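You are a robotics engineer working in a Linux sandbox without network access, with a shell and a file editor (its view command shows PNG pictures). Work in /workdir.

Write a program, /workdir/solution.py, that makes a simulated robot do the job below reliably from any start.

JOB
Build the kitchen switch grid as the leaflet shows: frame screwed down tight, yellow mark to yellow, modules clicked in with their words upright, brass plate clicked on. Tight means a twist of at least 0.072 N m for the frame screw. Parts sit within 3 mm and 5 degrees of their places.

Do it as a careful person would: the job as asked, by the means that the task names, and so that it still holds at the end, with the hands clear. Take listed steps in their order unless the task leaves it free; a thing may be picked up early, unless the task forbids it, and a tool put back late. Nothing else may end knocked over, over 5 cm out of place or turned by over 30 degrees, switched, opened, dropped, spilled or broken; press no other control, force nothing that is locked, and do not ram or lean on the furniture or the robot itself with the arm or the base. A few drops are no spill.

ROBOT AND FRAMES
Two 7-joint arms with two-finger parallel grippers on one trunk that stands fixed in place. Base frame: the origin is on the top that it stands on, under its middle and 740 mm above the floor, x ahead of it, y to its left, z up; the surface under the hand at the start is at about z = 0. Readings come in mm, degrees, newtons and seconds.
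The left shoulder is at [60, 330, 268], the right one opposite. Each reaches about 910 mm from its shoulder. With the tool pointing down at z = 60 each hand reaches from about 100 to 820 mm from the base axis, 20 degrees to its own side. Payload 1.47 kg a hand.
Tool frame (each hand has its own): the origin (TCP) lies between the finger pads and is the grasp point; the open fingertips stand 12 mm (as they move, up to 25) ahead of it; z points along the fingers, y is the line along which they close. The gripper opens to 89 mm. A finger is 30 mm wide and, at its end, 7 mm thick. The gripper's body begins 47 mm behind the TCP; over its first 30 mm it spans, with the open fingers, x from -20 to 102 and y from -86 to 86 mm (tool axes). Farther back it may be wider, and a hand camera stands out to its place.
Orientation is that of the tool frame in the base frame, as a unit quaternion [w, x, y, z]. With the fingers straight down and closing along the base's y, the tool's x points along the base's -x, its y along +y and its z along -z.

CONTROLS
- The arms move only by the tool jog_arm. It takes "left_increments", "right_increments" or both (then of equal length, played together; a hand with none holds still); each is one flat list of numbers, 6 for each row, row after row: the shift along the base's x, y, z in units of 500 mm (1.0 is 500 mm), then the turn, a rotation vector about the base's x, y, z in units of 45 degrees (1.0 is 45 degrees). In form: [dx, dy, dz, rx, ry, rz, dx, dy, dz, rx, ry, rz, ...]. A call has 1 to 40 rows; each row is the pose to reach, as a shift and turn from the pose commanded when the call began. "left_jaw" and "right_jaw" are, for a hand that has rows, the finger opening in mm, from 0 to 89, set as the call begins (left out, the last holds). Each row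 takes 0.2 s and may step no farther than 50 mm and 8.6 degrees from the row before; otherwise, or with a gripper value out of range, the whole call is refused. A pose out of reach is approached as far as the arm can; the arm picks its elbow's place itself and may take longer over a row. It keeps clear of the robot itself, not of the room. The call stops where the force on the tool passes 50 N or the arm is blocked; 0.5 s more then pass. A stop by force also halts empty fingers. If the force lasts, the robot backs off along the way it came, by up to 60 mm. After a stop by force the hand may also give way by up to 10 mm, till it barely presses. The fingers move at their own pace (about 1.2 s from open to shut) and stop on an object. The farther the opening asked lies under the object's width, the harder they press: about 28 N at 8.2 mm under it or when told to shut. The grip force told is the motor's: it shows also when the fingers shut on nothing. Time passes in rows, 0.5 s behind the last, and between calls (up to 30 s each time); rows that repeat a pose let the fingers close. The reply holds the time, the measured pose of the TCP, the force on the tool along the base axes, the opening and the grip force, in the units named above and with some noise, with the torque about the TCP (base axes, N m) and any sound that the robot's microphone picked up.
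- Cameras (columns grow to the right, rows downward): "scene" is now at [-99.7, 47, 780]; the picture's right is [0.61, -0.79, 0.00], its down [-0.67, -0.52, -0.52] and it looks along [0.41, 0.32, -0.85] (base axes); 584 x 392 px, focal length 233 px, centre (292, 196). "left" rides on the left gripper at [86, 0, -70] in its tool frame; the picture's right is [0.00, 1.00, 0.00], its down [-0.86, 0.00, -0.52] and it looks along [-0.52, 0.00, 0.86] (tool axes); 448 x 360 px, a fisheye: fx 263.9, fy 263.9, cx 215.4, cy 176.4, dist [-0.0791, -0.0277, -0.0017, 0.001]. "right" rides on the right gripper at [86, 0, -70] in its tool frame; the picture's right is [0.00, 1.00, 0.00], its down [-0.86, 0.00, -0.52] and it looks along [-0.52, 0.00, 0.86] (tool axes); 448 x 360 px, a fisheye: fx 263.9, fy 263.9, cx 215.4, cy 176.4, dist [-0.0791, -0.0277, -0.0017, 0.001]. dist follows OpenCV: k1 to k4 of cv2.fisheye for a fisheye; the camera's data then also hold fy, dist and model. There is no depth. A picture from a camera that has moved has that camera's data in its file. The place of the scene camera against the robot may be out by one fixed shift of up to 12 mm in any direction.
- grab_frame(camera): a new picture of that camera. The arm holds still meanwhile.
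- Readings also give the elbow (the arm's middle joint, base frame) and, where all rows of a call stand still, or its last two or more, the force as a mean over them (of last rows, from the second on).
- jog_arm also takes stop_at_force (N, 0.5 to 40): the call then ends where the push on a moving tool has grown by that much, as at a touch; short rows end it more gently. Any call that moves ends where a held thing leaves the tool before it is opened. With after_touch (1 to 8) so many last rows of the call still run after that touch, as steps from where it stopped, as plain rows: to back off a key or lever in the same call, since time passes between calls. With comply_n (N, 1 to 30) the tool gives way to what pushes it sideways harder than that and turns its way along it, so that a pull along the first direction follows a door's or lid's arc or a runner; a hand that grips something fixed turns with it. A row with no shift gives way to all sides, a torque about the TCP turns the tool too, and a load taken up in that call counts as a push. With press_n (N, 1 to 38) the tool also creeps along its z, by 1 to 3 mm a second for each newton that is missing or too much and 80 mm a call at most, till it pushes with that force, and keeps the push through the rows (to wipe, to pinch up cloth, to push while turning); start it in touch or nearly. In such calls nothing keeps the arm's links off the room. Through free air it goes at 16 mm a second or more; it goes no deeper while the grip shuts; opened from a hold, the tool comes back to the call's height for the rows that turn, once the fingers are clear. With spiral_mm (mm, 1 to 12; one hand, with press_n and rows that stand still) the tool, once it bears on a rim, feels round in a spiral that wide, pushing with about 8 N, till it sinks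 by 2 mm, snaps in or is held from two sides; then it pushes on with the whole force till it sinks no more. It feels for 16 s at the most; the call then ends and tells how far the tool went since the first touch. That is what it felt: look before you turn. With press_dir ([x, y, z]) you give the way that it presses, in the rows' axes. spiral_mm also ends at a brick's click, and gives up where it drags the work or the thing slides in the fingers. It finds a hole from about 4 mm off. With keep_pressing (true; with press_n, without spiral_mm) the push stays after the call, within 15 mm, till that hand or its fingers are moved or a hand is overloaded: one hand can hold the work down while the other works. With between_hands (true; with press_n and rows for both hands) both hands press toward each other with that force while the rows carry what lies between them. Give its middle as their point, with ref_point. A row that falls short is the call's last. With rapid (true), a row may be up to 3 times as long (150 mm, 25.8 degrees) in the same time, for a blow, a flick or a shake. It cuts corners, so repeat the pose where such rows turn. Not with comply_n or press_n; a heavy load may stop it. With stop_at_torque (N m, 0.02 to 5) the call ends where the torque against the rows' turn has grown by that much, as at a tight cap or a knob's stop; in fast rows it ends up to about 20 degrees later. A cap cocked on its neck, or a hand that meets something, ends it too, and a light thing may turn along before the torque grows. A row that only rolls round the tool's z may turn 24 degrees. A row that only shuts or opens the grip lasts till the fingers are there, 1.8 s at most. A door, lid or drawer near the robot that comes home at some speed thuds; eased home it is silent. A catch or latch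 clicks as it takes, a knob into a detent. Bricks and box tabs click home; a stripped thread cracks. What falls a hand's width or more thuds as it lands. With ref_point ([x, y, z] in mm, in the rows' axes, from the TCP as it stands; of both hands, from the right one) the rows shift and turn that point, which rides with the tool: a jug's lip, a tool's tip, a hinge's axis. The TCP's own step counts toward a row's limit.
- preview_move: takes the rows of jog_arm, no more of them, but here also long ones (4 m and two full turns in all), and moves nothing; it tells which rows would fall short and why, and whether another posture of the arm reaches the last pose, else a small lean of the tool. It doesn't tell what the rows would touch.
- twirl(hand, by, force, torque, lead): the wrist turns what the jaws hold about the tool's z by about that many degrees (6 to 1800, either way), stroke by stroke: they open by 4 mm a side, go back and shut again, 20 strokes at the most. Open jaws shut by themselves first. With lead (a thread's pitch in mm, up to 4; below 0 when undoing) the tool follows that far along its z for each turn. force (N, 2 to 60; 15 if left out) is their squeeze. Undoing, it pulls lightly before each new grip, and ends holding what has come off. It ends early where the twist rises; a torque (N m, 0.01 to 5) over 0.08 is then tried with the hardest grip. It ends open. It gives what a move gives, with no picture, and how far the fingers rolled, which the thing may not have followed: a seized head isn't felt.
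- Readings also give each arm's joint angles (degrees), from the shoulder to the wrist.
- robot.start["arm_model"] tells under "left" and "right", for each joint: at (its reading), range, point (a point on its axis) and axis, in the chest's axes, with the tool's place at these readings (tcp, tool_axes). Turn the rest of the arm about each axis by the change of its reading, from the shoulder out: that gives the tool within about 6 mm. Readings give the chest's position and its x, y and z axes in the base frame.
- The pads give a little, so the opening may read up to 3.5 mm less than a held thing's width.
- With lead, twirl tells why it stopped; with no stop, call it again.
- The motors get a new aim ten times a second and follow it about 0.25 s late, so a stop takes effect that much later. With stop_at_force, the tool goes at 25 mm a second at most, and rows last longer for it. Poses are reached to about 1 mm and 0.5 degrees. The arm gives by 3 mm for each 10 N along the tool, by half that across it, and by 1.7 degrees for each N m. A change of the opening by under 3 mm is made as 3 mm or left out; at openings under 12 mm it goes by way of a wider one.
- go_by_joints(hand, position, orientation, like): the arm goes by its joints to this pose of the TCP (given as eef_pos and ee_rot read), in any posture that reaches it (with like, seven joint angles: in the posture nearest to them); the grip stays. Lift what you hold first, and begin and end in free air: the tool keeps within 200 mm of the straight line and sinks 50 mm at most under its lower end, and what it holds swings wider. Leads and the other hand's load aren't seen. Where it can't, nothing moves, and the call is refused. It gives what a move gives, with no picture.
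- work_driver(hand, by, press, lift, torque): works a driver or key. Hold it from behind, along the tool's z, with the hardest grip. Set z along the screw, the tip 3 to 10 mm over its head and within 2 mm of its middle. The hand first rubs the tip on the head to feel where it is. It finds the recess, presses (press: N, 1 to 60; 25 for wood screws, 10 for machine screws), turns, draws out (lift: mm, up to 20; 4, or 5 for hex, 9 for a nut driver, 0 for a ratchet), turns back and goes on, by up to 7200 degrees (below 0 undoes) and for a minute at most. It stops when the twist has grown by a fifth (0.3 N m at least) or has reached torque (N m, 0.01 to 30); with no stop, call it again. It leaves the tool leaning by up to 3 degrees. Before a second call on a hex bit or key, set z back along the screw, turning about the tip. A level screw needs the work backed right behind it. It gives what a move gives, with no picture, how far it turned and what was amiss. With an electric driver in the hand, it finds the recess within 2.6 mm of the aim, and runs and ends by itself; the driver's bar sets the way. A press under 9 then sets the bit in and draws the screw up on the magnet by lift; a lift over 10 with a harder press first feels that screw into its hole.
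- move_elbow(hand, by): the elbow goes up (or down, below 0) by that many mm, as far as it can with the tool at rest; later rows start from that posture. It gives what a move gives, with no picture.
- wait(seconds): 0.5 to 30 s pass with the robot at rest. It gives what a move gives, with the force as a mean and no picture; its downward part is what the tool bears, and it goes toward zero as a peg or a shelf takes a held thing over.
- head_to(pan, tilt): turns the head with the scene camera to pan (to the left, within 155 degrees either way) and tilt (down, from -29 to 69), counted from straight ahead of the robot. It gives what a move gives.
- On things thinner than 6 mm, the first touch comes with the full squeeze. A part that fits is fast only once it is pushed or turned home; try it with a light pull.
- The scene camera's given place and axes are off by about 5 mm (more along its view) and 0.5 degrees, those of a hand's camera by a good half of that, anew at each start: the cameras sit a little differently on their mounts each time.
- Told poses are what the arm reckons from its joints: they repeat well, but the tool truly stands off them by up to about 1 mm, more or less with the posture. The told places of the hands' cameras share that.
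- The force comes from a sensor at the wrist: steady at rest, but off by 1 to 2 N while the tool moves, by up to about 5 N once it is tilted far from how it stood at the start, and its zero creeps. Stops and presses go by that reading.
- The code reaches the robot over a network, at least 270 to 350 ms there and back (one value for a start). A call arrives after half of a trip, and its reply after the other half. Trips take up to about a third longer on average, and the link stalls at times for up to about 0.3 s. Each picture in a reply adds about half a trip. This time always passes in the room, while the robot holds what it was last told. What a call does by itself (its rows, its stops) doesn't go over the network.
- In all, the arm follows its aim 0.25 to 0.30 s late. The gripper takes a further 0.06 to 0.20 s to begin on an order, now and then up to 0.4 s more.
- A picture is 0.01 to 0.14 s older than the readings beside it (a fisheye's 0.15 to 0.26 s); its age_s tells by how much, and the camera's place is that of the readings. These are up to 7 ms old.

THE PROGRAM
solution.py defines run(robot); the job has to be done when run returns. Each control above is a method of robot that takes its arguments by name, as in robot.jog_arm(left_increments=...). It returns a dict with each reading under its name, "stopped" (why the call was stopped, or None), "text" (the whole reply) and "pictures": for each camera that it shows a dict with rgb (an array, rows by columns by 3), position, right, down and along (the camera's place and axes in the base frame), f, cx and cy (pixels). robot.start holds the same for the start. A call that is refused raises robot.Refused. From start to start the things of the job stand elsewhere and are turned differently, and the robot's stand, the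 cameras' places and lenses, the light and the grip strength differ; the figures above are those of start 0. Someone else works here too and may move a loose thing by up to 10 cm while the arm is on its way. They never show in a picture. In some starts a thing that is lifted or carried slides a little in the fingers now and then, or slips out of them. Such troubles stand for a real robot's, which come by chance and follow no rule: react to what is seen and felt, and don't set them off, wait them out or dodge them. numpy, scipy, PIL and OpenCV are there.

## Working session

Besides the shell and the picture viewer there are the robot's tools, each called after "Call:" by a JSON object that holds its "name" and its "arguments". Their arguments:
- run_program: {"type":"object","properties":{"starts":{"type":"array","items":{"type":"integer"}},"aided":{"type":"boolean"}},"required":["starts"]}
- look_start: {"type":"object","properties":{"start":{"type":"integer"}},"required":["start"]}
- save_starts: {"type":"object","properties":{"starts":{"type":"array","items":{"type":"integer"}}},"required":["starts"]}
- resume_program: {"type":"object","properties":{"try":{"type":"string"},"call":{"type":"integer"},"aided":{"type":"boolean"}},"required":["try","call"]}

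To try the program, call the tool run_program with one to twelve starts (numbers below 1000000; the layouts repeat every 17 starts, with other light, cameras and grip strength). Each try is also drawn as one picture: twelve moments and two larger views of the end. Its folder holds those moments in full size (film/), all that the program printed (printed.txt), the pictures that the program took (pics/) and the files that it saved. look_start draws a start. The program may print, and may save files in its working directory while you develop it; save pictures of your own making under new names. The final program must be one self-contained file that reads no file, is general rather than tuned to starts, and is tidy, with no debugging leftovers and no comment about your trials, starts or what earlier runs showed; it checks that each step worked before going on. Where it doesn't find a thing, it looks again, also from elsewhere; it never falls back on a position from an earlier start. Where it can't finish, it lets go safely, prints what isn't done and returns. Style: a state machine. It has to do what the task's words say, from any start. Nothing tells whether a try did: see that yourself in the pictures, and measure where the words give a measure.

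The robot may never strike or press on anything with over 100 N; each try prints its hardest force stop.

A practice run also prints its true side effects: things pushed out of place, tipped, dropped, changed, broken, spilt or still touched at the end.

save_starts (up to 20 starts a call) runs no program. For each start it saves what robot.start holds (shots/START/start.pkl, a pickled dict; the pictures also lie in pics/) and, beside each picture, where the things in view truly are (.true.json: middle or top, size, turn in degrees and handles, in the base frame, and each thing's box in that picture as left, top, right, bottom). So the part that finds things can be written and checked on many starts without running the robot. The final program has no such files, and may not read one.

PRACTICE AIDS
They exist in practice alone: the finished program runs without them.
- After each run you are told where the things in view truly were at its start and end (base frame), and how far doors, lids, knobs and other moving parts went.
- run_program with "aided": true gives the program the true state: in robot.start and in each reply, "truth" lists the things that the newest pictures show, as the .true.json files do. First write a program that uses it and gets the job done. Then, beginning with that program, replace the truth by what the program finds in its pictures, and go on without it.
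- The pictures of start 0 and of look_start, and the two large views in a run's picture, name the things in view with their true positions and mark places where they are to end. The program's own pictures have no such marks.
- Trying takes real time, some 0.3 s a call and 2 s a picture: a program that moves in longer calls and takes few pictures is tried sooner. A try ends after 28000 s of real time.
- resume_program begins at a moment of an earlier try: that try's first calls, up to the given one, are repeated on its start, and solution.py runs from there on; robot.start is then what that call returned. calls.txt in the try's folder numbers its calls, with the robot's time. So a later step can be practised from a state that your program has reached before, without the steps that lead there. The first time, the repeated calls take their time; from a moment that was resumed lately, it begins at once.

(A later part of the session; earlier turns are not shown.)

```bash
cd /workdir; cat src/s30_sight.py
```

```text
# ---------------------------------------------------------------- pictures and edge models

EDGE = 0.035       # step in log brightness per pixel that counts as half an edge


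def sample(image, uv):
    spots = np.asarray(uv, np.float32).reshape(-1, 1, 2)
    values = [cv2.remap(image, spots[i:i + 30000], None, cv2.INTER_LINEAR, borderMode=cv2.BORDER_REPLICATE)
              for i in range(0, len(spots), 30000)]
    return np.concatenate(values or [np.zeros((0, image.shape[2]))]).reshape(*uv.shape[:-1], image.shape[2])


def blur(image, sigma):
    return cv2.GaussianBlur(image, (0, 0), sigma)


def edge_field(tone, step=EDGE):
    """Per pixel: how surely an edge runs there, times the cosine and sine of twice its direction."""
    gx, gy = cv2.Sobel(tone, -1, 1, 0, scale=1 / 8), cv2.Sobel(tone, -1, 0, 1, scale=1 / 8)
    xx, yy, xy = (gx * gx).mean(2), (gy * gy).mean(2), (gx * gy).mean(2)
    return np.dstack([yy - xx, -2 * xy]) / (xx + yy + step ** 2)[..., None]


def doubled(directions):
    u, v = np.moveaxis(unit(directions), -1, 0)
    return np.stack([u * u - v * v, 2 * u * v], -1)


def through_box(points, eye, low, high):
    """Where the lines from the points (0) to the eye (1) enter and leave a box."""
    way = eye - points + 1e-9
    a, b = (low - points) / way, (high - points) / way
    return np.maximum(np.minimum(a, b).max(-1), 0), np.minimum(np.maximum(a, b).min(-1), 1)


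class View:
    """One picture with its lens, its camera's pose and the parts of the robot that hide things in it."""

    def __init__(self, rig, camera, picture):
        self.camera, self.mounts, self.told = camera, rig.mounts, camera_pose(picture)
        self.tools = {hand: rig.tool(hand) for hand in HANDS}
        self.focal = np.array([picture['f'], picture.get('fy', picture['f'])])
        self.centre, self.dist = np.array([picture['cx'], picture['cy']]), picture.get('dist')
        rgb = picture['rgb'].astype(np.float32)
        self.image = blur(rgb, 0.7) + 0.12 * np.median(rgb) + 1
        self.field = edge_field(np.log(self.image))
        self.window = np.ones((*rgb.shape[:2], 1), np.float32)
        if camera in HANDS:
            self.told = pose(-rig.camera_shift[camera]) @ self.told
            self.tools[camera] = self.told @ inverse(CAMERA)
            v, u = np.indices(rgb.shape[:2])
            self.window[(v > 312) | (np.hypot(u - 224, v - 180) > 226)] = 0
        self.window[[0, 1, -2, -1]] = self.window[:, [0, 1, -2, -1]] = 0
        balls, self.screens = [POST_BALLS], []
        for hand in HANDS:
            centres, radii, link = rig.balls(hand)
            bulky = (link < 8) & (radii > 6) & (np.linalg.norm(centres[0] - self.eye, axis=1) > radii + 22)
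            balls.append(np.c_[centres[0], radii][bulky])
            half, tip = rig.width(hand) / 2, finger_reach(rig.width(hand))
            for side in (0, 180):
                self.screens.append((inverse(self.tools[hand] @ turn(Z, side)),
                                     (-16, half - 0.3 if half > 3 else 0, tip - 55), (16, half + 11, tip + 0.7)))
        self.balls = np.concatenate(balls)

    def hide(self, T, boxes):
        """The same view with what lies behind these boxes left out."""
        view = copy.copy(self)
        view.screens = self.screens + [(inverse(T), low, high) for low, high in boxes]
        return view

    @property
    def pose(self):
        return self.told @ self.mounts[self.camera]

    @property
    def eye(self):
        return self.pose[:3, 3]

    def project(self, points):
        p = apply(inverse(self.pose), points)
        if self.dist is None:
            return p[..., :2] / np.maximum(p[..., 2:], 1) * self.focal + self.centre
        off = np.hypot(p[..., :1], p[..., 1:2]) + 1e-9
        angle = np.minimum(np.arctan2(off, p[..., 2:]), 1.25)
        bent = angle * np.polyval([*self.dist[::-1], 1], angle * angle)
        return p[..., :2] * bent / off * self.focal + self.centre

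    def sees(self, points, room=None):
        """Which of the points are in the picture with nothing of the robot or the room before them."""
        seen = sample(self.window, self.project(points))[:, 0] > 0.99
        points, eye = points[seen], self.eye
        rays, centres = unit(points - eye), self.balls[:, :3] - eye
        depth = rays @ centres.T
        free = ~((depth > 0) & ((centres ** 2).sum(1) - depth ** 2 < self.balls[:, 3] ** 2)
                 & (depth - self.balls[:, 3] < np.linalg.norm(points - eye, axis=1)[:, None])).any(1)
        boxes = [(inverse(T), -half, half) for parts in room.boxes.values() for T, half in parts] if room else []
        for T, low, high in self.screens + boxes:
            enter, leave = through_box(apply(T, points), apply(T, eye), low, high)
            free &= enter >= leave
        seen[seen] = free
        return seen

    def edge_points(self, points, tangents, reach):
        """The picture's edge nearest to each projected point: place, normal and strength."""
        uv = self.project(points)
        along = unit(self.project(points + 0.5 * tangents) - uv)
        normal = along[:, ::-1] * (-1, 1)
        offsets = span(-reach - 1, reach + 1, 0.25)
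        profile = sample(self.image, uv[:, None, None] + offsets[:, None, None] * normal[:, None, None]
                         + np.array([[-1], [0], [1]]) * along[:, None, None]).mean(2)
        slope = np.sqrt(((profile[:, 4:] - profile[:, :-4]) ** 2).mean(2)) / profile.mean((1, 2))[:, None]
        before, at, after = slope[:, :-2], slope[:, 1:-1], slope[:, 2:]
        merit = np.where((at >= before) & (at >= after), np.sqrt(at), 0) * np.exp(-(offsets[3:-3] / reach) ** 2)
        best = np.arange(len(uv)), merit.argmax(1)
        fine = (before - after)[best] / np.minimum((before - 2 * at + after)[best], -1e-6) / 8
        found = uv + normal * (offsets[3:-3][best[1]] + np.clip(fine, -0.2, 0.2))[:, None]
        return found, normal, at[best] * (merit[best] > 0)


def slab(x, y, z0, z1):
    return (-x, -y, z0), (x, y, z1)


def outline(x0, x1, y0, y1, z):
    corners = [(x0, y0, z), (x1, y0, z), (x1, y1, z), (x0, y1, z)]
    return list(zip(corners, corners[1:] + corners[:1]))


def box_lines(boxes):
    lines = []
    for (x0, y0, z0), (x1, y1, z1) in boxes:
        bottom, top = outline(x0, x1, y0, y1, z0), outline(x0, x1, y0, y1, z1)
        lines += bottom + top + [(a[0], b[0]) for a, b in zip(bottom, top)]
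    return lines


class Shape:
    """A thing's edges in its own frame: lines, level rings (x, y, z, radius) and rods (z0, z1, radius)."""

    def __init__(self, step, lines=(), rings=(), rods=(), solids=()):
        self.step, self.rods, self.solids = step, rods, solids
        pieces = [self.stroke(a, b) for a, b in lines]
        for x, y, z, radius in rings:
            a = np.linspace(0, 2 * np.pi, max(8, int(6.3 * radius / step)), endpoint=False)
            c, s = np.cos(a), np.sin(a)
            pieces.append(np.c_[x + radius * c, y + radius * s, z + 0 * a, -s, c, 0 * a])
        self.marks = np.concatenate(pieces)

    def stroke(self, a, b):
        way = np.subtract(b, a, dtype=float)
        count = round(np.linalg.norm(way) / self.step)
        return np.c_[a + np.outer((np.arange(count) + 0.5) / max(count, 1), way), np.tile(unit(way), (count, 1))]

    def edges(self, view, T):
        """Points and tangents, in the thing's frame, of the edges that the view shows at this pose."""
        eye = apply(inverse(T), view.eye)
        side = unit(np.cross(Z, eye))
        marks = np.concatenate([self.marks] + [self.stroke(s * r * side + z0 * Z, s * r * side + z1 * Z)
                                               for z0, z1, r in self.rods for s in (-1, 1)])
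        points, way = marks[:, :3], eye - marks[:, :3]
        seen = np.linalg.norm(np.cross(unit(way), marks[:, 3:]), axis=1) > 0.35
        for low, high in self.solids:
            enter, leave = through_box(points, eye, np.add(low, 0.2), np.subtract(high, 0.2))
            seen &= enter >= leave
        for z0, z1, radius in self.rods:
            enter, leave = through_box(points, eye, (-999, -999, z0 + 0.2), (999, 999, z1 - 0.2))
            nearest = np.clip(-(points * way)[:, :2].sum(1) / ((way[:, :2] ** 2).sum(1) + 1e-9), enter, leave)
            seen &= (enter >= leave) | (np.hypot(*(points + nearest[:, None] * way)[:, :2].T) > 0.9 * radius)
        seen[seen] = view.sees(apply(T, points[seen]))
        return points[seen], marks[seen, 3:]


def likeness(shape, views, T, offsets=((0, 0, 0),), fields=None):
    """How well the pictures show the shape's edges (1: all of them) at the pose plus each offset."""
    total, count = np.zeros(len(offsets)), 0.15 * len(shape.marks)
    for view, field in zip(views, fields or [view.field for view in views]):
        points, tangents = shape.edges(view, T)
        points, tangents = apply(T, points), tangents @ T[:3, :3].T
        wanted = doubled(view.project(points + tangents) - view.project(points))
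        total += (sample(field, view.project(points + np.asarray(offsets)[:, None])) * wanted).sum((1, 2))
        count += len(points)
    return total / count


def nudge(twist):
    return pose(twist[:3], cv2.Rodrigues(np.radians(twist[3:]))[0])


def adjust(sights, place, count, reaches):
    """Find the unknowns x, each likely within 1, for which the poses place(x) put edges on edges.

    A sight is a view and a function that gives the edges which it shows at a pose.
    """
    def misses(x):
        return np.concatenate([((view.project(apply(T, points)) - found) * normal).sum(1)
                               for T, (view, points, found, normal, _) in zip(place(x), seen)])

    x = np.zeros(count)
    for reach in reaches:
        seen = []
        for T, (view, edges) in zip(place(x), sights):
            points, tangents = edges(view, T)
            seen.append((view, points, *view.edge_points(apply(T, points), tangents @ T[:3, :3].T, reach)))
        strength = np.concatenate([entry[-1] for entry in seen])
        miss, start = misses(x), x
        slopes = np.transpose([misses(x + 0.01 * dx) - miss for dx in np.eye(count)]) / 0.01
        for scale in np.geomspace(reach, max(0.4, reach / 5), 6):
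            weight = strength / (strength + EDGE) / (1 + ((miss + slopes @ (x - start)) / scale) ** 2)
            weighted = slopes.T * weight
            x = np.linalg.solve(weighted @ slopes + np.eye(count), weighted @ (slopes @ start - miss))
    return place(x)


def fit(shape, views, T, freedom, reaches=(3, 2, 1.5)):
    """Refine a pose; the rows of freedom are its likely errors, as shifts and turns in the thing's frame."""
    return adjust([(view, shape.edges) for view in views], lambda x: [T @ nudge(x @ freedom)] * len(views),
                  len(freedom), reaches)[0]


def freedoms(*sizes, axes=np.eye(3)):
    """Likely errors along and about three axes (columns, in the thing's frame); zero sizes are left out."""
    return (np.kron(np.eye(2), axes.T) * np.array(sizes)[:, None])[np.nonzero(sizes)]


def search(shape, views, poses, radius, step, freedom, keep=4, plane=(X, Y)):
    """Try each pose at all offsets in a plane, refine the best; gives (likeness, pose)."""
    offsets = np.array(list(itertools.product(span(-radius, radius, step), repeat=2))) @ np.array(plane)
    pixels = [step * view.focal[0] / np.linalg.norm(poses[0][:3, 3] - view.eye) for view in views]
    fields = [blur(view.field, 0.2 + size / 2) for view, size in zip(views, pixels)]
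    scores = np.array([likeness(shape, views, T, offsets, fields) for T in poses])
    results = []
    for i in np.argsort(-scores.max(1))[:keep]:
        T = fit(shape, views, pose(offsets[scores[i].argmax()]) @ poses[i], freedom, (1.5 + max(pixels), 2, 1.5))
        results.append((likeness(shape, views, T)[0], T))
    return max(results, key=lambda result: result[0])


class TableMap:
    """The pictures laid onto a level plane and merged: log colour, less that of the bare table."""

    def __init__(self, views, room, T, half_x, half_y, cell):
        self.cell = cell
        xs, ys = span(-half_x, half_x, cell), span(-half_y, half_y, cell)
        self.points = apply(T, np.dstack([*np.meshgrid(xs, ys), np.zeros((len(ys), len(xs)))]))
        size, coarse = (len(xs), len(ys)), (len(xs) // 4, len(ys) // 4)
        probes = cv2.resize(self.points, coarse)
        total, self.weight = np.zeros(self.points.shape, np.float32), np.zeros(size[::-1], np.float32)
        for view in views:
            seen = view.sees(probes.reshape(-1, 3), room).reshape(coarse[::-1])
            if seen.sum() < 50:
                continue
            tone = np.log(sample(view.image, view.project(self.points)))
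            small = cv2.resize(tone, coarse, interpolation=cv2.INTER_AREA)
            steep = (view.eye - probes)[..., 2] / np.linalg.norm(view.eye - probes, axis=2)
            table = np.median(small[seen & (steep >= np.median(steep[seen]))], 0)
            for tolerance in (0.25, 0.15, 0.1):
                off = small - table
                bare = seen * np.exp(-(off ** 2).mean(2) / tolerance ** 2 - off.var(2) / 0.04 ** 2)
                bare = bare.astype(np.float32)[..., None]
                table = (blur(bare * small, 12 / cell) + 1e-3 * table) / (blur(bare, 12 / cell)[..., None] + 1e-3)
            weight = (cv2.resize(np.float32(seen), size) > 0.99) \
                * cv2.resize(steep ** 4 * (300 / (view.eye[2] - T[2, 3])) ** 2, size)
            total += weight[..., None] * (tone - cv2.resize(table, size))
            self.weight += weight
        self.colour = total / (self.weight[..., None] + 1e-4)

    def peaks(self, merit, count, apart_by):
        """The best places of a merit map, as (merit, point)."""
        merit, found = merit.copy(), []
        for _ in range(count):
            i = np.unravel_index(merit.argmax(), merit.shape)
            found.append((float(merit[i]), self.points[i]))
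            merit[np.linalg.norm(self.points - self.points[i], axis=2) < apart_by] = -1
        return found
```

```bash
cd /workdir; cat src/s40_things.py
```

```text
# ---------------------------------------------------------------- the things of the job

@dataclass(eq=False)
class Grip:
    tool: np.ndarray    # the tool's pose in the thing's frame
    width: float
    opening: float
    use: str            # 'fit' the thing from this grip, 'pass' it to the other hand, or only 'shift' it
    cost: float = 0.0


@dataclass(eq=False)
class Rest:
    """A way of lying on the table."""
    pose: np.ndarray    # at yaw 0
    period: int         # of its yaw
    grips: list


@dataclass(eq=False)
class Kind:
    """A sort of thing; its z axis points up when it is fitted or used."""
    shape: Shape
    bulk: list          # boxes that hold it
    holds: list         # grips to fit it from
    rests: list         # the usual one first
    spot: float         # radius of its patch of colour
    middle: float       # z of that patch
    level: float        # height at which the patch shows best on a map
    sure: float         # likeness that proves it in a close picture


@dataclass(eq=False)
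class Thing:
    name: str
    kind: Kind
    colour: tuple
    seat: tuple = None              # its place on the frame
    pose: np.ndarray = None         # where it lies or sits, if that is known
    rest: Rest = None
    last: np.ndarray = None         # the point where it was seen or held last
    home: np.ndarray = None         # where it was first picked up
    hand: str = None
    grip: Grip = None
    in_hand: np.ndarray = None      # its pose in the tool's frame
    failed: tuple = ()              # the (hand, grip) pairs that have not worked where it lies
    done: bool = False


def lying(tilt, height, roll=0):
    """Pose of a thing on its side, its z axis along x and rising by tilt."""
    return shift(z=height) @ turn(Y, 90 - tilt) @ turn(Z, roll)


def both_ways(tips, width, opening, use, cost=0.0):
    """The two grips, half a turn apart, that have the fingertips at this pose."""
    return [Grip(tips @ turn(Z, yaw) @ shift(z=-finger_reach(width)), width, opening, use, cost + yaw / 90)
            for yaw in (0, 180)]


def pinches(rest, use, width, openings, floor, leans, behind=None, across=None, yaw=0, cost=0):
    """Grips from above whose fingers end 'floor' over the table and lean along yaw.

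    They stay behind an edge (x, height), or close across a point (x, height).
    """
    grips = []
    for lean, (rank, opening) in itertools.product(leans, enumerate(openings)):
        c, s = np.cos(np.radians(lean)), np.sin(np.radians(lean))
        z = floor + 12 * abs(s)
        if behind:
            x, out = behind[0], -15 * c if lean >= 0 else ((behind[1] - z) * s - 15) / c
        else:
            x, out = across[0], ((across[1] - z) * s + np.clip(30 * s, -9, 9)) / c
        tips = inverse(rest) @ flat(x, 0, yaw) @ down((out, 0, z), 0, lean)
        grips += both_ways(tips, width, opening, use, cost + abs(lean) / (5 if lean > 0 else 3) + 8 * rank)
    return grips


def end_on(z, width, opening, yaws):
    """Grips along the thing's z axis, from above, with the fingertips at z."""
    return [grip for yaw in yaws for grip in both_ways(down((0, 0, z), yaw), width, opening, 'fit')]


def through_windows(depth, width, opening):
    """Grips with a finger in each outer window of a row, upright or rolled for a longer reach."""
    return [grip for y in (-31, 31) for roll in (0, -10, 10)
            for grip in both_ways(down((0, y, -depth), 90) @ turn(X, roll), width, opening, 'fit', abs(roll))]


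def windows(half_x, half_y, z, seats=tuple(itertools.product((-31, 0, 31), (-31, 31)))):
    return [line for x, y in seats for line in outline(x - half_x, x + half_x, y - half_y, y + half_y, z)]


def mirrored(lines):
    return [(np.multiply(a, flip), np.multiply(b, flip)) for a, b in lines for flip in ((1, 1, 1), (1, -1, 1))]


LEANS = (0, 15, -15, 30, -30, 45, -45)
LEVEL = freedoms(5, 5, 0, 0, 0, 5)


def module_kind():
    """Origin under the flange, z out of the face, y to the top of its word."""
    bulk = [slab(10.5, 18, -22, 0), slab(13, 21, 0, 2.7), slab(11.25, 16, 2.7, 12.5)]
    holds = end_on(3.5, 32, 46, (0,))
    broad, narrow, face_down = lying(6.5, 13, 180), lying(7.8, 20.8, 90), shift(z=14.5) @ turn(X, 180)
    rests = [Rest(broad, 360, pinches(broad, 'pass', 36, (52, 44), 2, LEANS[:-1], behind=(-4, 26))
                  + pinches(broad, 'shift', 38, (54, 46), 3, LEANS, across=(-3, 13), yaw=90)
                  + pinches(broad, 'shift', 42, (56, 49), 6, LEANS, across=(3, 16))
                  + pinches(broad, 'shift', 42, (56,), 21.5, LEANS[:1], across=(0, 24), cost=30)),
             Rest(narrow, 360, pinches(narrow, 'pass', 21, (38, 30), 8, LEANS[:-1], behind=(-5.5, 42))
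                  + pinches(narrow, 'shift', 38, (54,), 12, LEANS, across=(-3, 24), yaw=90)),
             Rest(shift(z=22), 180, holds + pinches(shift(z=22), 'shift', 26, (42,), 12, LEANS, across=(0, 24), yaw=90)),
             Rest(face_down, 180, pinches(face_down, 'pass', 36, (52,), 18, LEANS[3:], across=(0, 28))
                  + pinches(face_down, 'shift', 21, (38,), 18, LEANS, across=(0, 28), yaw=90))]
    return Kind(Shape(4, box_lines(bulk), solids=bulk), bulk + [((-8, -5, 12), (8, 14, 16))], holds, rests,
                13, -4, 22, 0.3)


def screw_kind():
    """Origin under the head."""
    side = lying(7, 4.5)
    grips = pinches(side, 'pass', 4, (16, 12), 0.3, (0, -15), behind=(-6.5, 9)) \
        + pinches(side, 'shift', 4, (12,), 0.3, LEANS[:3], behind=(-14, 3), cost=5) \
        + pinches(side, 'shift', 24, (36,), 0.3, LEANS, across=(-8, 3), yaw=90)
    for x, yaw in ((1, 0), (12, 0), (-4, 35), (-4, -35)):
        grips += pinches(side, 'shift', 8.8, (20 + abs(yaw) / 5,), 0.3, LEANS[:5], across=(x, 4.5), yaw=yaw, cost=abs(yaw) / 3)
    shape = Shape(2, rings=[(0, 0, 0, 4.5), (0, 0, 4, 4.2), (0, 0, -20, 1.8)], rods=[(-20, 0, 2), (0, 4, 4.5)])
    return Kind(shape, [slab(2, 2, -20, 0), slab(4.5, 4.5, 0, 4)], end_on(-1.5, 8.8, 22, (0,)),
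                [Rest(side, 360, grips)], 5, -6, 3, 0.16)


def driver_kind():
    """Origin at the tip."""
    side = lying(4.3, 3.3)
    shape = Shape(5, rings=[(0, 0, 1, 1.6), (0, 0, 100, 11), (0, 0, 124, 13.3), (0, 0, 188, 16.8), (0, 0, 203, 11)],
                  rods=[(0, 100, 2.75), (100, 124, 13.5), (124, 145, 14.4), (145, 188, 16.6), (188, 200, 16)])
    grips = pinches(side, 'pass', 32, (55, 44), 3, LEANS[:-1], behind=(146, 30))
    return Kind(shape, [slab(3, 3, 0, 100), slab(14, 14, 100, 140), slab(17, 17, 140, 204)],
                end_on(154, 33.6, 55, (0,)), [Rest(side, 360, grips)], 17, 156, 22, 0.35)


def panel_kind(lines, rings, thickness, height, holds):
    """The frame or the plate; origin in the middle of the top face.  It lies on a rest or on the table."""
    return Kind(Shape(8, outline(-73, 73, -73, 73, 0) + lines, rings), [slab(73, 73, -thickness, 0)], holds,
                [Rest(shift(z=z), 180, holds) for z in (height, thickness)], 55, 0, 22, 0.4)


SCREW_HOLES = [(x, 0, 0, 2.5) for x in (-56, 56)]
MODULE, SCREW, DRIVER = module_kind(), screw_kind(), driver_kind()
FRAME = panel_kind(windows(10.8, 18.3, 0), SCREW_HOLES, 12, 34, through_windows(8, 40, 50))
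PLATE = panel_kind(windows(12, 16.5, 0), [], 9, 31, through_windows(7, 38, 48))
BLOCK = Kind(Shape(6, box_lines([slab(40, 22, -20, 0)]), solids=[slab(40, 22, -20, 0)]),
             [slab(40, 22, -20, 0)], [], [Rest(shift(z=20), 180, [])], 22, 0, 22, 0.4)

FRAME_HEIGHT = 62.0     # of its top face, seated on the box
BOX_MARK, FRAME_MARK = (0, 92, 18), (0, 61, 0)
BOX_BULK = [((-121, -101, 0), (121, 111, 20)), slab(70, 70, 0, 59)]
BOX = Shape(8, outline(-69, 69, -69, 69, 58.6) + outline(-66, 66, -66, 66, 58.6)
            + outline(-119.6, 119.6, -99.6, 109.6, 18) + outline(-35, 35, 75, 103.3, 18.3)[1:]
            + outline(48, 62, -8, 8, 50)[::2] + outline(-48, -62, -8, 8, 50)[::2],
            [(x, 0, 50, 2) for x in (-56, 56)],
            solids=[slab(69, 69, 18, 50)] + [((x, -69, 50), (x + 3, 69, 58.6)) for x in (-69, 66)]
            + [((-69, y, 50), (69, y + 3, 58.6)) for y in (-69, 66)])
LEAFLET_SLOPE = turn(X, 60)
LEAFLET = Shape(10, [apply(LEAFLET_SLOPE, line) for line in outline(-213, 213, 0, 305, 0)])
OPEN_FINGERS = Shape(3, mirrored([((-14.4, 44.4, -20), (-14.4, 44.4, 5)), ((-10, 44.4, 9.8), (9, 44.4, 9.8)),
                                  ((15, 52, -4), (15, 52, 7)), ((15, 47, 9.8), (15, 50.5, 9.8))]))

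# Colours against the bare table, in log units: brightness, red less green, green less blue; and their spread.
GREY, BRASS = ((-0.11, -0.09, -0.18), (0.3, 0.06, 0.08)), ((0.1, 0.07, 0.35), (0.6, 0.08, 0.16))
WOOD, STEEL = ((-0.15, 0.18, 0.18), (0.2, 0.06, 0.07)), ((-0.1, -0.06, -0.12), (0.7, 0.07, 0.1))
RED, ORANGE = ((-0.35, 0.75, -0.09), (0.45, 0.35, 0.16)), ((-0.1, 0.36, 0.57), (0.4, 0.12, 0.3))
BLACK, WHITE = ((-0.65, -0.06, -0.16), (0.35, 0.08, 0.1)), ((0.44, -0.07, -0.14), (0.3, 0.06, 0.08))
BEIGE = ((0.33, -0.01, 0.02), (0.2, 0.05, 0.07))


def leaflet_steps():
    """The things in the order in which the leaflet uses them."""
    return [Thing('frame', FRAME, GREY, (0, 0, 0)),
            Thing('left screw', SCREW, STEEL, (-56, 0, 0)), Thing('right screw', SCREW, STEEL, (56, 0, 0)),
            Thing('screwdriver', DRIVER, BLACK, (0, 0, 0)),
            Thing('oven switch', MODULE, RED, (-31, 31, 0)), Thing('hob switch', MODULE, BLACK, (0, 31, 0)),
            Thing('fridge switch', MODULE, WHITE, (31, 31, 0)), Thing('neon', MODULE, ORANGE, (-31, -31, 0)),
            Thing('middle fuse', MODULE, BEIGE, (0, -31, 0)), Thing('right fuse', MODULE, BEIGE, (31, -31, 0)),
            Thing('brass plate', PLATE, BRASS, (0, 0, 9))]


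def filling(boxes):
    """Balls (x, y, z, radius) that roughly fill some boxes."""
    balls = []
    for low, high in boxes:
        middle, half = np.add(low, high) / 2, np.subtract(high, low) / 2
        radius = max(half.min(), half.max() / 6)
        grid = [np.linspace(-h, h, 1 + int(np.ceil(h / radius))) for h in np.maximum(half - radius, 0)]
        balls += [(*(middle + p), radius) for p in itertools.product(*grid)]
    return np.array(balls)
```

```bash
cd /workdir; cat src/s50_bench.py
```

```text
# ---------------------------------------------------------------- finding and measuring things

def tint(log_rgb):
    return log_rgb @ np.array([(1 / 3, 1, 0), (1 / 3, -1, 1), (1 / 3, 0, -1)], np.float32)


def closeness(log_rgb, colour):
    return np.exp(-(((tint(log_rgb) - colour[0]) / colour[1]) ** 2).sum(-1)).astype(np.float32)


def best_views(views, point, count):
    """The nearest views that show the point."""
    showing = [view for view in views if view.sees(point[None])[0]]
    return sorted(showing, key=lambda view: np.linalg.norm(view.eye - point))[:count]


def yellowness(views, T, point):
    """How much yellower a thing is at a point than at the opposite one: above 0 at its yellow mark."""
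    yellow = []
    for side in (T, T @ turn(Z, 180)):
        spots = apply(side, [np.add(point, (x, y, 0)) for x in range(-26, 27, 4) for y in (-3, 0, 3)])
        tones = [np.log(sample(view.image, view.project(spots[view.sees(spots)])))
                 for view in best_views(views, apply(side, point), 3)]
        yellow.append(np.median(tint(np.concatenate(tones))[:, 2]) if tones else None)
    return 0.0 if None in yellow else yellow[0] - yellow[1]


def word_below(view, T):
    """Log ratio of print at the lower and upper end of a module's face: above 0 if its word is upright."""
    ink = []
    for side in (-1, 1):
        spots = [[(x, side * y, 12.5) for x in span(-7, 7, 0.35)] for y in span(10.5, 13, 0.5)]
        tone = np.log(sample(view.image, view.project(apply(T, spots)))).mean(2)
        ink.append(np.median(np.abs(tone[:, 3:] - tone[:, :-3]).mean(0)))
    return np.log(ink[0] / ink[1])


def settle(kind, views, point, radius):
    """How a thing lies whose patch of colour is near the point; gives (likeness, pose, rest)."""
    results = []
    for rank, rest in enumerate(kind.rests):
        middle = apply(rest.pose, (0, 0, kind.middle))
        size = np.abs(np.array(kind.bulk) - (0, 0, kind.middle)).max()
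        poses = [flat(*point[:2], yaw) @ shift(-middle[0], -middle[1]) @ rest.pose
                 for yaw in range(0, rest.period, 4 if size > 60 else 12)]
        like, T = search(kind.shape, views, poses, radius, 1.5 if kind is SCREW else 3,
                         freedoms(4, 4, 0.3, 0, 0, 6, axes=rest.pose[:3, :3].T))
        results.append((like - 0.06 * (rank > 0), T, rest))
    return max(results, key=lambda result: result[0])


def eye_on(point, distance, yaw, tilt):
    """The tool pose from which the hand's camera looks at a point."""
    T = down((0, 0, 0), yaw, tilt)
    return pose(point - apply(T @ CAMERA, (0, 0, distance))) @ T


class Bench:
    """What is known about the table and the things on it, and the ways to look at them."""

    def __init__(self, rig, things):
        self.rig, self.room, self.things = rig, rig.room, things
        self.box = self.leaflet = self.frame = None
        for hand in HANDS:
            self.room.put(hand + ' foot', pose(rig.arms[hand].foot),
                          [slab(66, 36, 0, 24), slab(36, 66, 0, 24), slab(55, 55, 0, 24), ((-100, -25, 0), (0, 25, 50))])
        self.room.put('post', pose(), [slab(42, 42, 0, 40)])

    def snap(self, camera):
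        return View(self.rig, camera, self.rig.call('grab_frame', camera=camera)['pictures'][camera])

    def look(self, point, distance, tilt=-28, yaws=(0, 60, -60, 110, -110, 180), hands=None):
        """A list with one picture of the point, or an empty one if no hand gets there."""
        for hand in hands or sorted(HANDS, key=lambda h: np.linalg.norm(self.rig.arms[h].foot - point)):
            try:
                self.rig.reach(hand, [[eye_on(point, distance, yaw, tilt)] for yaw in yaws], gap=25)
                return [self.snap(hand)]
            except Trouble:
                continue
        return []

    # -- the fixed things

    def set_box(self, T):
        self.box = flat(*T[:2, 3], heading(T[:3, 0]), np.clip(T[2, 3], -1, 1))
        self.room.put('box', self.box, BOX_BULK)

    def set_leaflet(self, T):
        self.leaflet = T
        self.room.put('leaflet', T @ LEAFLET_SLOPE, [((-220, -5, -120), (220, 315, 5))])
        wall = max(apply(inverse(self.box), T[:3, 3])[1] + 235, 420)
        self.room.put('wall', self.box, [((-1500, wall, 0), (1500, wall + 400, 1500))])

    def spot_box(self, view):
        """Find the box and the leaflet behind it in a picture of the head camera."""
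        along = view.pose[:3, 2]
        middle = view.eye - along * view.eye[2] / along[2]
        like, T = search(BOX, [view], [flat(*middle[:2], yaw) for yaw in range(0, 360, 10)], 200, 8,
                         freedoms(8, 8, 5, 0, 0, 5), 8)
        if like < 0.36:
            return False
        self.set_box(T)
        poses = [self.box @ flat(130, 200, yaw) for yaw in range(-12, 13, 3)]
        like, T = search(LEAFLET, [view], poses, 150, 10, freedoms(10, 10, 0, 0, 0, 3))
        self.set_leaflet(T)
        return like > 0.2

    def calibrate(self, views):
        """Find how the hand cameras sit on their mounts, from pictures of the box and the open fingers."""
        def place(x):
            for hand, twist in zip(HANDS, x[4:].reshape(2, 6)):
                self.rig.mounts[hand] = nudge(twist * (2, 2, 3, 0.2, 0.2, 0.2))
            return [box @ nudge(x[:4] @ freedoms(10, 10, 0.4, 0, 0, 3))] * len(views) \
                + [view.tools[view.camera] for view in views]

        def fingers(*_):
            return OPEN_FINGERS.marks[:, :3], OPEN_FINGERS.marks[:, 3:]

        near = best_views(views, apply(self.box, (0, 0, 40)), 6)
        box = search(BOX, near, [flat(*self.box[:2, 3], heading(self.box[:3, 0]) + yaw) for yaw in (0, 180)],
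                     24, 4, LEVEL)[1]
        if yellowness(views, box, BOX_MARK) < 0:
            box = box @ turn(Z, 180)
        box = adjust([(view, BOX.edges) for view in views] + [(view, fingers) for view in views],
                     place, 16, (14, 10, 6, 4, 2.5, 1.5, 1.5))[0]
        if likeness(BOX, near, box)[0] < 0.5:
            raise Trouble('the box does not show where it was expected')
        self.set_box(box)

    # -- the loose things

    def lay(self, thing, T, rest=None):
        thing.pose, thing.rest, thing.last = T, rest, apply(T, (0, 0, thing.kind.middle))
        self.room.put(thing.name, T, thing.kind.bulk)
        if rest and thing.kind in (FRAME, PLATE) and T[2, 3] > 25:
            self.room.put(thing.name + ' rest', flat(*T[:2, 3], heading(T[:3, 0])), [slab(64, 64, 0, 22)])

    def forget(self, thing):
        thing.pose = None
        self.room.drop(thing.name)

    def sweep(self, offset=0):
        """Pictures of the whole table; an offset gives others than the first time."""
        views = []
        for column, x in enumerate((-290, -80, 130, 340)):
            for y in (-210, -30, 150)[::1 if column % 2 else -1]:
                point = apply(self.box, (x + offset, y - abs(offset) / 2, 0))
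                views += self.look(point, 310, yaws=np.array([0, 60, -60, 110, -110, 180]) + offset)
        return views

    def chart(self, views, level, around=None):
        T, size = (self.box @ shift(50, -30), (540, 350)) if around is None else (shift(*around[:2]), (170, 170))
        return TableMap(views, self.room, T @ shift(z=level), *size, 1.5 if level < 5 else 3)

    def candidates(self, thing, views, table):
        """Likely poses of a thing, the best first, as (score, pose, rest)."""
        kind, found = thing.kind, []
        alike = closeness(table.colour, thing.colour) * (table.weight > 0.02)
        alike *= self.room.distance(table.points, (thing.name + ' rest',)) > 2
        size = kind.spot / table.cell
        peaks = table.peaks(blur(alike, 0.6 * size) - blur(alike, 1.8 * size), 4 + 4 * (kind is SCREW), 2.5 * kind.spot + 10)
        for merit, point in peaks:
            near = best_views(views, point, 3)
            if near and merit > max(0.1, 0.35 * peaks[0][0]):
                like, T, rest = settle(kind, near, point, max(7, 0.8 * kind.spot))
                if kind is FRAME and yellowness(views, T, FRAME_MARK) < 0:
                    T = T @ turn(Z, 180)
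                if like > 0.5 * kind.sure:
                    found.append((merit * min(like, 2 * kind.sure), T, rest))
        return sorted(found, key=lambda entry: -entry[0])

    def survey(self, views):
        """Note where all things lie, the large and the plainly coloured ones first."""
        self.set_leaflet(search(LEAFLET, best_views(views, apply(self.leaflet, (0, 10, 15)), 5) or views,
                                [self.leaflet], 20, 5, freedoms(5, 5, 0, 0, 0, 1))[1])
        tables = {}
        for thing in sorted(self.things + [Thing('block', BLOCK, WOOD)],
                            key=lambda thing: (-thing.kind.spot, thing.colour in (WHITE, BEIGE))):
            level = thing.kind.level
            if level not in tables:
                tables[level] = self.chart(views, level)
            for _, T, rest in self.candidates(thing, views, tables[level])[:1]:
                self.lay(thing, T, rest)

    def confirm(self, thing, views):
        """Measure a lying thing anew from close by; tells whether it is still about there."""
        like, T, rest = settle(thing.kind, views, thing.last, 9) if views else (0, None, None)
        if like < thing.kind.sure:
            self.forget(thing)
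            return False
        if rest.period == 180 and apart(T, thing.pose)[1] > 90:
            T = T @ turn(Z, 180)
        if thing.kind is FRAME and yellowness(views, T, FRAME_MARK) < -0.2:
            T = T @ turn(Z, 180)
        if apart(T, thing.pose)[0] > 15:
            thing.failed = ()
        self.lay(thing, T, rest)
        return True

    def find(self, thing, doubted=None):
        """Look for a thing: around where it was last, from two sides, then twice over the whole table.

        What shows at a doubted point is passed over till the last look.
        """
        searches = [(None, 0), (None, 70)]
        if thing.last is not None and doubted is None:
            searches = [(thing.last * (1, 1, 0), 0), (thing.last * (1, 1, 0), 120)] + searches
        for count, (around, offset) in enumerate(searches, 1):
            views = self.sweep(offset) if around is None else \
                self.look(around, 300, yaws=np.array([0, 60, -60, 110, -110, 180]) + offset)
            for _, T, rest in self.candidates(thing, views, self.chart(views, thing.kind.level, around))[:3]:
                middle = apply(T, (0, 0, thing.kind.middle))
                if doubted is not None and count < len(searches) and np.linalg.norm(middle - doubted) < 25:
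                    continue
                self.lay(thing, T, rest)
                distance = 130 + 2 * thing.kind.spot
                if self.confirm(thing, self.look(middle, distance, -10) or self.look(middle, 260, 0)):
                    return
        raise Trouble(f'the {thing.name} is nowhere to be seen')

    def see_seated(self, thing, hand):
        """Check from above that the frame or the plate is at its seat; gives its pose."""
        seat = self.seats(thing.kind, thing.seat)[0]
        for look in (lambda: [self.snap(hand)], lambda: self.look(seat[:3, 3], 240, -10, (90, -90, 45, -45))):
            views = look()
            T = fit(thing.kind.shape, views, seat, freedoms(2, 2, 1, 1, 1, 1), (6, 3, 2, 1.5)) if views else seat
            if likeness(thing.kind.shape, views, T)[0] > thing.kind.sure and np.less(apart(T, seat), (3.5, 2)).all():
                return flat(*T[:2, 3], heading(T[:3, 0]), seat[2, 3])
        raise Trouble(f'the {thing.name} does not sit in its place')

    # -- held things

    def built(self):
        """The names of what belongs to the assembly."""
        return ['box'] + [thing.name for thing in self.things if thing.pose is not None and thing.rest is None]

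    def seats(self, kind, seat):
        """The poses in which a thing of this kind is at its seat."""
        base = self.box @ shift(z=FRAME_HEIGHT) if self.frame is None else self.frame
        yaws = {FRAME: (0,), MODULE: (0,), PLATE: (0, 180)}.get(kind, range(0, 360, 30))
        return [base @ flat(*seat[:2], yaw, seat[2]) for yaw in yaws]

    def assembly(self):
        """The edges of what has been built so far, and their pose."""
        if self.frame is None:
            return BOX, self.box
        modules = [thing for thing in self.things if thing.kind is MODULE]
        solids = [(np.add(low, thing.seat), np.add(high, thing.seat))
                  for thing in modules if thing.done for low, high in MODULE.bulk[1:3]]
        lines = outline(-73, 73, -73, 73, 0) + box_lines(solids) \
            + windows(10.8, 18.3, 0, [thing.seat[:2] for thing in modules if not thing.done])
        holes = [(*thing.seat, 2.5) for thing in self.things if thing.kind is SCREW and not thing.done]
        return Shape(4, lines, holes, solids=solids), self.frame

    def measure_held(self, thing, views, over_assembly):
        """Measure how a thing lies in the hand, whose own picture comes first.

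        Each arm's reckoning is a little off.  Gives, for each view, the pose that takes true places
        to the places as that arm reckons them; without the assembly to go by, the holder's count as true.
        """
        kind, tool = thing.kind, views[0].tools[thing.hand]
        pivot = tool @ shift(z=finger_reach(thing.grip.width) - 5)
        held = inverse(pivot) @ tool @ thing.in_hand
        shape, base = self.assembly()
        free = freedoms(1.5, 0.3, 1.5, 1.5 if kind.spot > 30 else 0.4, 2, 0.4)

        def refine(slide):
            T = pivot @ nudge(slide) @ held
            sights = [(view, kind.shape.edges) for view in views]
            sights += [(view.hide(T, kind.bulk), shape.edges) for view in views if over_assembly]

            def errors(x):
                twists = x[6:].reshape(-1, 6) * (1, 1, 0.7, 0.1, 0.1, 0.25)
                return [pose(T[:3, 3]) @ nudge(twist * (over_assembly or i > 0)) @ pose(-T[:3, 3])
                        for i, twist in enumerate(twists)]

            def place(x):
                offs = errors(x)
                true = inverse(offs[0]) @ pivot @ nudge(slide + x[:6] @ free) @ held
                return [off @ true for off in offs] + [off @ base for off in offs if over_assembly]

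            poses = adjust(sights, place, 6 + 6 * len(views), (4, 3, 2, 1.5, 1.5))
            return max(likeness(kind.shape, [view], T)[0] for view, T in zip(views, poses)) \
                + np.mean([likeness(kind.shape, [view], T)[0] for view, T in zip(views, poses)]), poses

        like, poses = refine(np.zeros(6))
        if over_assembly or kind is not SCREW:    # a screw's head alone does not tell a tilt from a slide
            pitches = span(-14, 14, 2) if kind.spot > 15 else span(-24, 24, 6)
            T = search(kind.shape, views, [pivot @ turn(Y, pitch) @ held for pitch in pitches], 9, 1.5,
                       freedoms(2, 1, 2, 0.5, 4, 0.5, axes=held[:3, :3].T), plane=(tool[:3, 0], tool[:3, 2]))[1]
            slid = inverse(pivot) @ T @ inverse(held)
            other = refine(np.array([slid[0, 3], 0, slid[2, 3], 0, turn_between(pose(), slid)[1], 0]))
            if other[0] > like + 0.2:
                like, poses = other
        if like < 0.5 * kind.sure:
            raise Trouble(f'the {thing.name} does not show in the {thing.hand} hand')
        thing.in_hand = inverse(tool) @ poses[0]
        return [T @ inverse(base) for T in poses[len(views):]] if over_assembly else \
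            [T @ inverse(poses[0]) for T in poses]
```

```bash
cd /workdir; cat src/s60_hands.py
```

```text
# ---------------------------------------------------------------- picking up, passing and putting down

HOVER = 75.0       # how far back along the fingers a hand stands to look before it takes a thing
MEETINGS = [(x, y, z, yaw) for z in (150, 200, 260) for yaw in (0, 25, -25, 50, -50)
            for x, y in ((280, 0), (360, 0), (300, 100), (300, -100), (220, 0), (190, 0), (240, 70), (240, -70))]


def approach(tool):
    return [tool @ shift(z=-back) for back in (HOVER, 25, 0)]


def hands_gap(tool, opening, other_tool, other_opening):
    a, b = hand_balls(opening), hand_balls(other_opening)
    return ball_gap(apply(tool, a[:, :3]), a[:, 3], apply(other_tool, b[:, :3]), b[:, 3])


class Hands:
    """Plans and makes the grips that bring a thing from the table into the hand that fits it."""

    def __init__(self, rig, bench):
        self.rig, self.bench = rig, bench

    # -- planning

    def options(self, thing, T, grips, hands=HANDS):
        """The grips that a hand can make on a thing at pose T, the easiest first: (hand, grip, postures)."""
        found = []
        for hand, opening in itertools.product(hands, sorted({grip.opening for grip in grips})):
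            group = [grip for grip in grips if grip.opening == opening]
            runs, worths = self.rig.postures(hand, [approach(T @ grip.tool) for grip in group], opening,
                                             (thing.name, thing.name + ' rest'), gap=1.0, loaded=False)
            stretch = abs(np.linalg.norm(T[:3, 3] - self.rig.arms[hand].foot) - 380) / 100
            found += [(grip.cost + stretch + max(0, 14 - worth), hand, grip, run)
                      for grip, run, worth in zip(group, runs, worths) if worth > 0]
        return [entry[1:] for entry in sorted(found, key=lambda entry: entry[0])]

    def can_fit(self, thing, hand, grip):
        runs = [[shift(z=z) @ seat @ grip.tool for z in (80, -12)] for seat in self.bench.seats(thing.kind, thing.seat)]
        return self.rig.postures(hand, runs, grip.width, self.bench.built(), loaded=False)[1].max() > 0

    def meeting(self, thing, giver, tool, width, takes):
        """How the other hand can take over from this grip: (its grip, the postures of both), or None."""
        rig, taker, balls = self.rig, OTHER[giver], filling(thing.kind.bulk)
        for take in takes:
            if min(hands_gap(tool, width, take.tool, opening) for opening in (take.width, take.opening)) < 0.5:
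                continue
            up, across = -unit(tool[:3, 2] + take.tool[:3, 2]), unit(tool[:3, 2] - take.tool[:3, 2])
            level = turn(Z, 180 * (giver == 'left')) @ pose(axes=[np.cross(across, up), across, up]) \
                @ pose(-(tool[:3, 3] + take.tool[:3, 3]) / 2)
            poses, risks = [], []
            for x, y, z, yaw in MEETINGS:
                T = flat(x, y, yaw, z) @ level
                centres = apply(T, balls[:, :3])
                if (np.minimum(rig.room.distance(centres, (thing.name,)), centres[:, 2]) - balls[:, 3]).min() > 45:
                    poses.append(T)
                    risks.append(max(0, 50 - rig.room.distance(np.array([x, y, 15.0]), (thing.name,))) / 30 + z / 100)
            gives, worth = rig.postures(giver, [approach(T @ tool)[::-2] for T in poses], width, gap=25, loaded=False)
            comes, more = rig.postures(taker, [approach(T @ take.tool)[::2] for T in poses], take.opening, gap=25)
            worth = np.minimum(np.minimum(worth, more), 12)
            for i in np.argsort(risks - worth, kind='stable')[:15]:    # low and over the bare table, if it may be
                if worth[i] > 0 and rig.arm_gap(taker, comes[i, 0], gives[i, 0], take.opening)[0] > SELF_GAP:
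                    return take, gives[i], comes[i]
        return None

    def takes(self, thing, hand, use):
        """The grips by which this hand may take the thing over, to 'fit' it or to 'pass' it back to its place."""
        if use == 'pass':
            return [grip for _, grip, _ in self.options(thing, thing.home, thing.kind.rests[0].grips, (hand,))]
        return [grip for grip in thing.kind.holds if self.can_fit(thing, hand, grip)]

    def leads_on(self, thing, hand, grip):
        """Whether the job can go on from this grip without putting the thing down again."""
        if grip.use == 'fit':
            return self.can_fit(thing, hand, grip)
        return grip.use == 'pass' and (thing.done or bool(
            self.meeting(thing, hand, grip.tool, grip.width, self.takes(thing, OTHER[hand], 'fit'))))

    def ranked(self, thing):
        """Grips on a lying thing, first the untried ones that lead on: (hand, grip, postures, whether it leads on)."""
        later, last = [], []
        for hand, grip, run in self.options(thing, thing.pose, thing.rest.grips):
            if (hand, grip) in thing.failed:
                last.append((hand, grip, run, False))
            elif self.leads_on(thing, hand, grip):
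                yield hand, grip, run, True
            else:
                later.append((hand, grip, run, False))
        yield from later + last

    def free_poses(self, thing, rest):
        """Poses on the bare table where there is room around the thing and both hands reach it."""
        points = apply(self.bench.box, list(itertools.product(span(-300, 400, 25), span(-240, 120, 24), [10])))
        feet = np.array([np.linalg.norm(points - arm.foot, axis=1) for arm in self.rig.arms.values()])
        radius = np.abs(np.array(thing.kind.bulk) - (0, 0, thing.kind.middle)).max()
        merit = np.min([self.rig.room.distance(points, (thing.name,)) - radius, (feet.min(0) - 200) / 1.5,
                        (np.linalg.norm(points, axis=1) - 120) / 1.5, (700 - feet.max(0)) / 1.5], 0)
        middle = apply(rest.pose, (0, 0, thing.kind.middle))
        return [flat(*points[i, :2], yaw) @ shift(-middle[0], -middle[1]) @ rest.pose
                for i in np.argsort(-merit)[:9:4] for yaw in (0, 45, -45, 90, -90, 135, -135, 180)]

    # -- doing

    def hold(self, thing, hand, grip):
        thing.hand, thing.grip, thing.in_hand = hand, grip, inverse(grip.tool)
        balls = filling(thing.kind.bulk)
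        self.rig.load[hand] = np.c_[apply(thing.in_hand, balls[:, :3]), balls[:, 3]]
        self.bench.forget(thing)

    def holds(self, thing):
        return thing.hand is not None and self.rig.width(thing.hand) > max(2.0, thing.grip.width - 8)

    def let_go(self, thing, opening=None):
        hand, thing.hand = thing.hand, None
        self.rig.load[hand] = None
        self.rig.jaws(hand, opening or thing.grip.opening)

    def withdraw(self, hand, by=HOVER):
        self.rig.move(hand, self.rig.tool(hand) @ shift(z=-by), 20)

    def close_on(self, hand, grip, name, tries=1):
        """Shut the fingers.  Too wide or too narrow a hold tells that they are in too far or not far enough."""
        for left in reversed(range(tries)):
            width = self.rig.jaws(hand, 0)
            if width > 2 and abs(width - grip.width) < (6 if grip.use == 'shift' else 2):
                return
            self.rig.jaws(hand, grip.opening)
            if left:
                self.rig.touch(hand, self.rig.tool(hand) @ shift(z=2.5 * np.sign(grip.width - width)), 4)
        self.withdraw(hand)
        raise Trouble(f'the fingers close to {width:.1f} mm on the {name}')

    def hover(self, thing):
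        """Bring a hand over a lying thing, ready for the best grip that it can get to."""
        for hand, grip, run, leads_on in itertools.islice(self.ranked(thing), 8):
            try:
                self.rig.travel(hand, run, grip.opening)
            except Trouble:
                continue
            self.rig.jaws(hand, grip.opening)
            if self.rig.allows(hand, thing.pose @ grip.tool):
                return hand, grip, leads_on
            thing.failed += ((hand, grip),)
        thing.failed += (None,) * 3
        raise Trouble(f'no hand gets at the {thing.name}')

    def pick(self, thing):
        rig = self.rig
        for _ in range(3):
            hand, grip, leads_on = self.hover(thing)
            planned = thing.pose
            if not self.bench.confirm(thing, [self.bench.snap(hand)]):
                raise Trouble(f'the {thing.name} is not where it was')
            if grip in thing.rest.grips and np.less(apart(planned, thing.pose), (20, 20)).all() \
                    and self.options(thing, thing.pose, [grip], (hand,)):
                break
        else:
            raise Trouble(f'the {thing.name} looks different each time')
        goal = thing.pose @ grip.tool
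        thing.failed += ((hand, grip),)
        if apart(planned, thing.pose)[0] > 3:
            rig.move(hand, goal @ shift(z=-HOVER))
        rig.move(hand, goal @ shift(z=-35))
        if thing.kind is SCREW:
            rig.touch(hand, goal @ shift(z=-8))
            rig.touch(hand, goal @ shift(z=3), 2, 1)
        else:
            rig.touch(hand, goal)
        if rig.over(hand, goal) > 4:
            self.withdraw(hand)
            raise Trouble(f'the fingers land on something at the {thing.name}')
        self.close_on(hand, grip, thing.name)
        if thing.home is None:
            thing.home = thing.pose
        thing.failed = ()
        self.hold(thing, hand, grip if leads_on else replace(grip, use='shift'))
        rig.move(hand, shift(z=25) @ goal @ shift(z=-45), 15)

    def hand_over(self, thing):
        """Pass a thing that was picked up on to the hand that fits it, or back again."""
        rig, bench, giver, taker = self.rig, self.bench, thing.hand, OTHER[thing.hand]
        takes = self.takes(thing, taker, 'pass' if thing.grip.use == 'fit' else 'fit')
        plan = self.meeting(thing, giver, inverse(thing.in_hand), thing.grip.width, takes)
        if not plan:
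            raise Askew(f'the hands cannot pass the {thing.name}')
        take, gives, comes = plan
        rig.jaws(taker, take.opening)
        rig.travel(giver, gives)
        rig.travel(taker, comes, together=True)
        T = bench.measure_held(thing, [bench.snap(giver), bench.snap(taker)], False)[1] @ rig.tool(giver) @ thing.in_hand
        if hands_gap(inverse(thing.in_hand), thing.grip.width, take.tool, take.width) < -1:
            raise Askew(f'the {thing.name} has slid in the fingers')
        goal = T @ take.tool
        rig.move(taker, goal @ shift(z=10 - HOVER))
        if rig.touch(taker, goal, 4, 4):
            rig.jog(taker, rig.tool(taker) @ shift(z=-2))
        if apart(goal, rig.tool(taker))[0] > 5:
            self.withdraw(taker)
            raise Trouble(f'the fingers meet something at the {thing.name}')
        self.close_on(taker, take, thing.name, tries=3)
        self.let_go(thing)
        self.hold(thing, taker, take)
        self.withdraw(giver)

    def put_down(self, thing, poses, rest):
        """Set a held thing down at the first of these poses that the hand reaches, and look how it lies."""
        rig, hand = self.rig, thing.hand
        tools = [T @ inverse(thing.in_hand) for T in poses]
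        i = rig.reach(hand, [[shift(z=25) @ T @ shift(z=-45), shift(z=15) @ T] for T in tools], thing.grip.opening,
                      (thing.name + ' rest',), gap=1.0)
        rig.move(hand, shift(z=15) @ tools[i])
        rig.touch(hand, shift(z=-6) @ tools[i], 2.5, 1.5)
        self.let_go(thing)
        self.bench.lay(thing, poses[i], rest)
        self.withdraw(hand)
        self.bench.confirm(thing, [self.bench.snap(hand)])

    def put_back(self, tool):
        """Lay a tool down where it was found, or a little beside that."""
        offsets = [(0, 0)] + [15 * turn(Z, yaw)[:2, 0] for yaw in range(0, 360, 45)]
        self.put_down(tool, [shift(*offset) @ tool.home for offset in offsets], tool.rest)

    def set_aside(self, thing):
        """Put a held thing down where it is easy to take."""
        rest = thing.rest
        if thing.kind is DRIVER:
            if thing.grip.use == 'fit':
                self.hand_over(thing)
        elif thing.grip.use == 'fit' or thing.kind in (FRAME, PLATE):
            rest = Rest(shift(z=-np.min(thing.kind.bulk, (0, 1))[2]), 360, [])
        self.put_down(thing, self.free_poses(thing, rest), rest)
```

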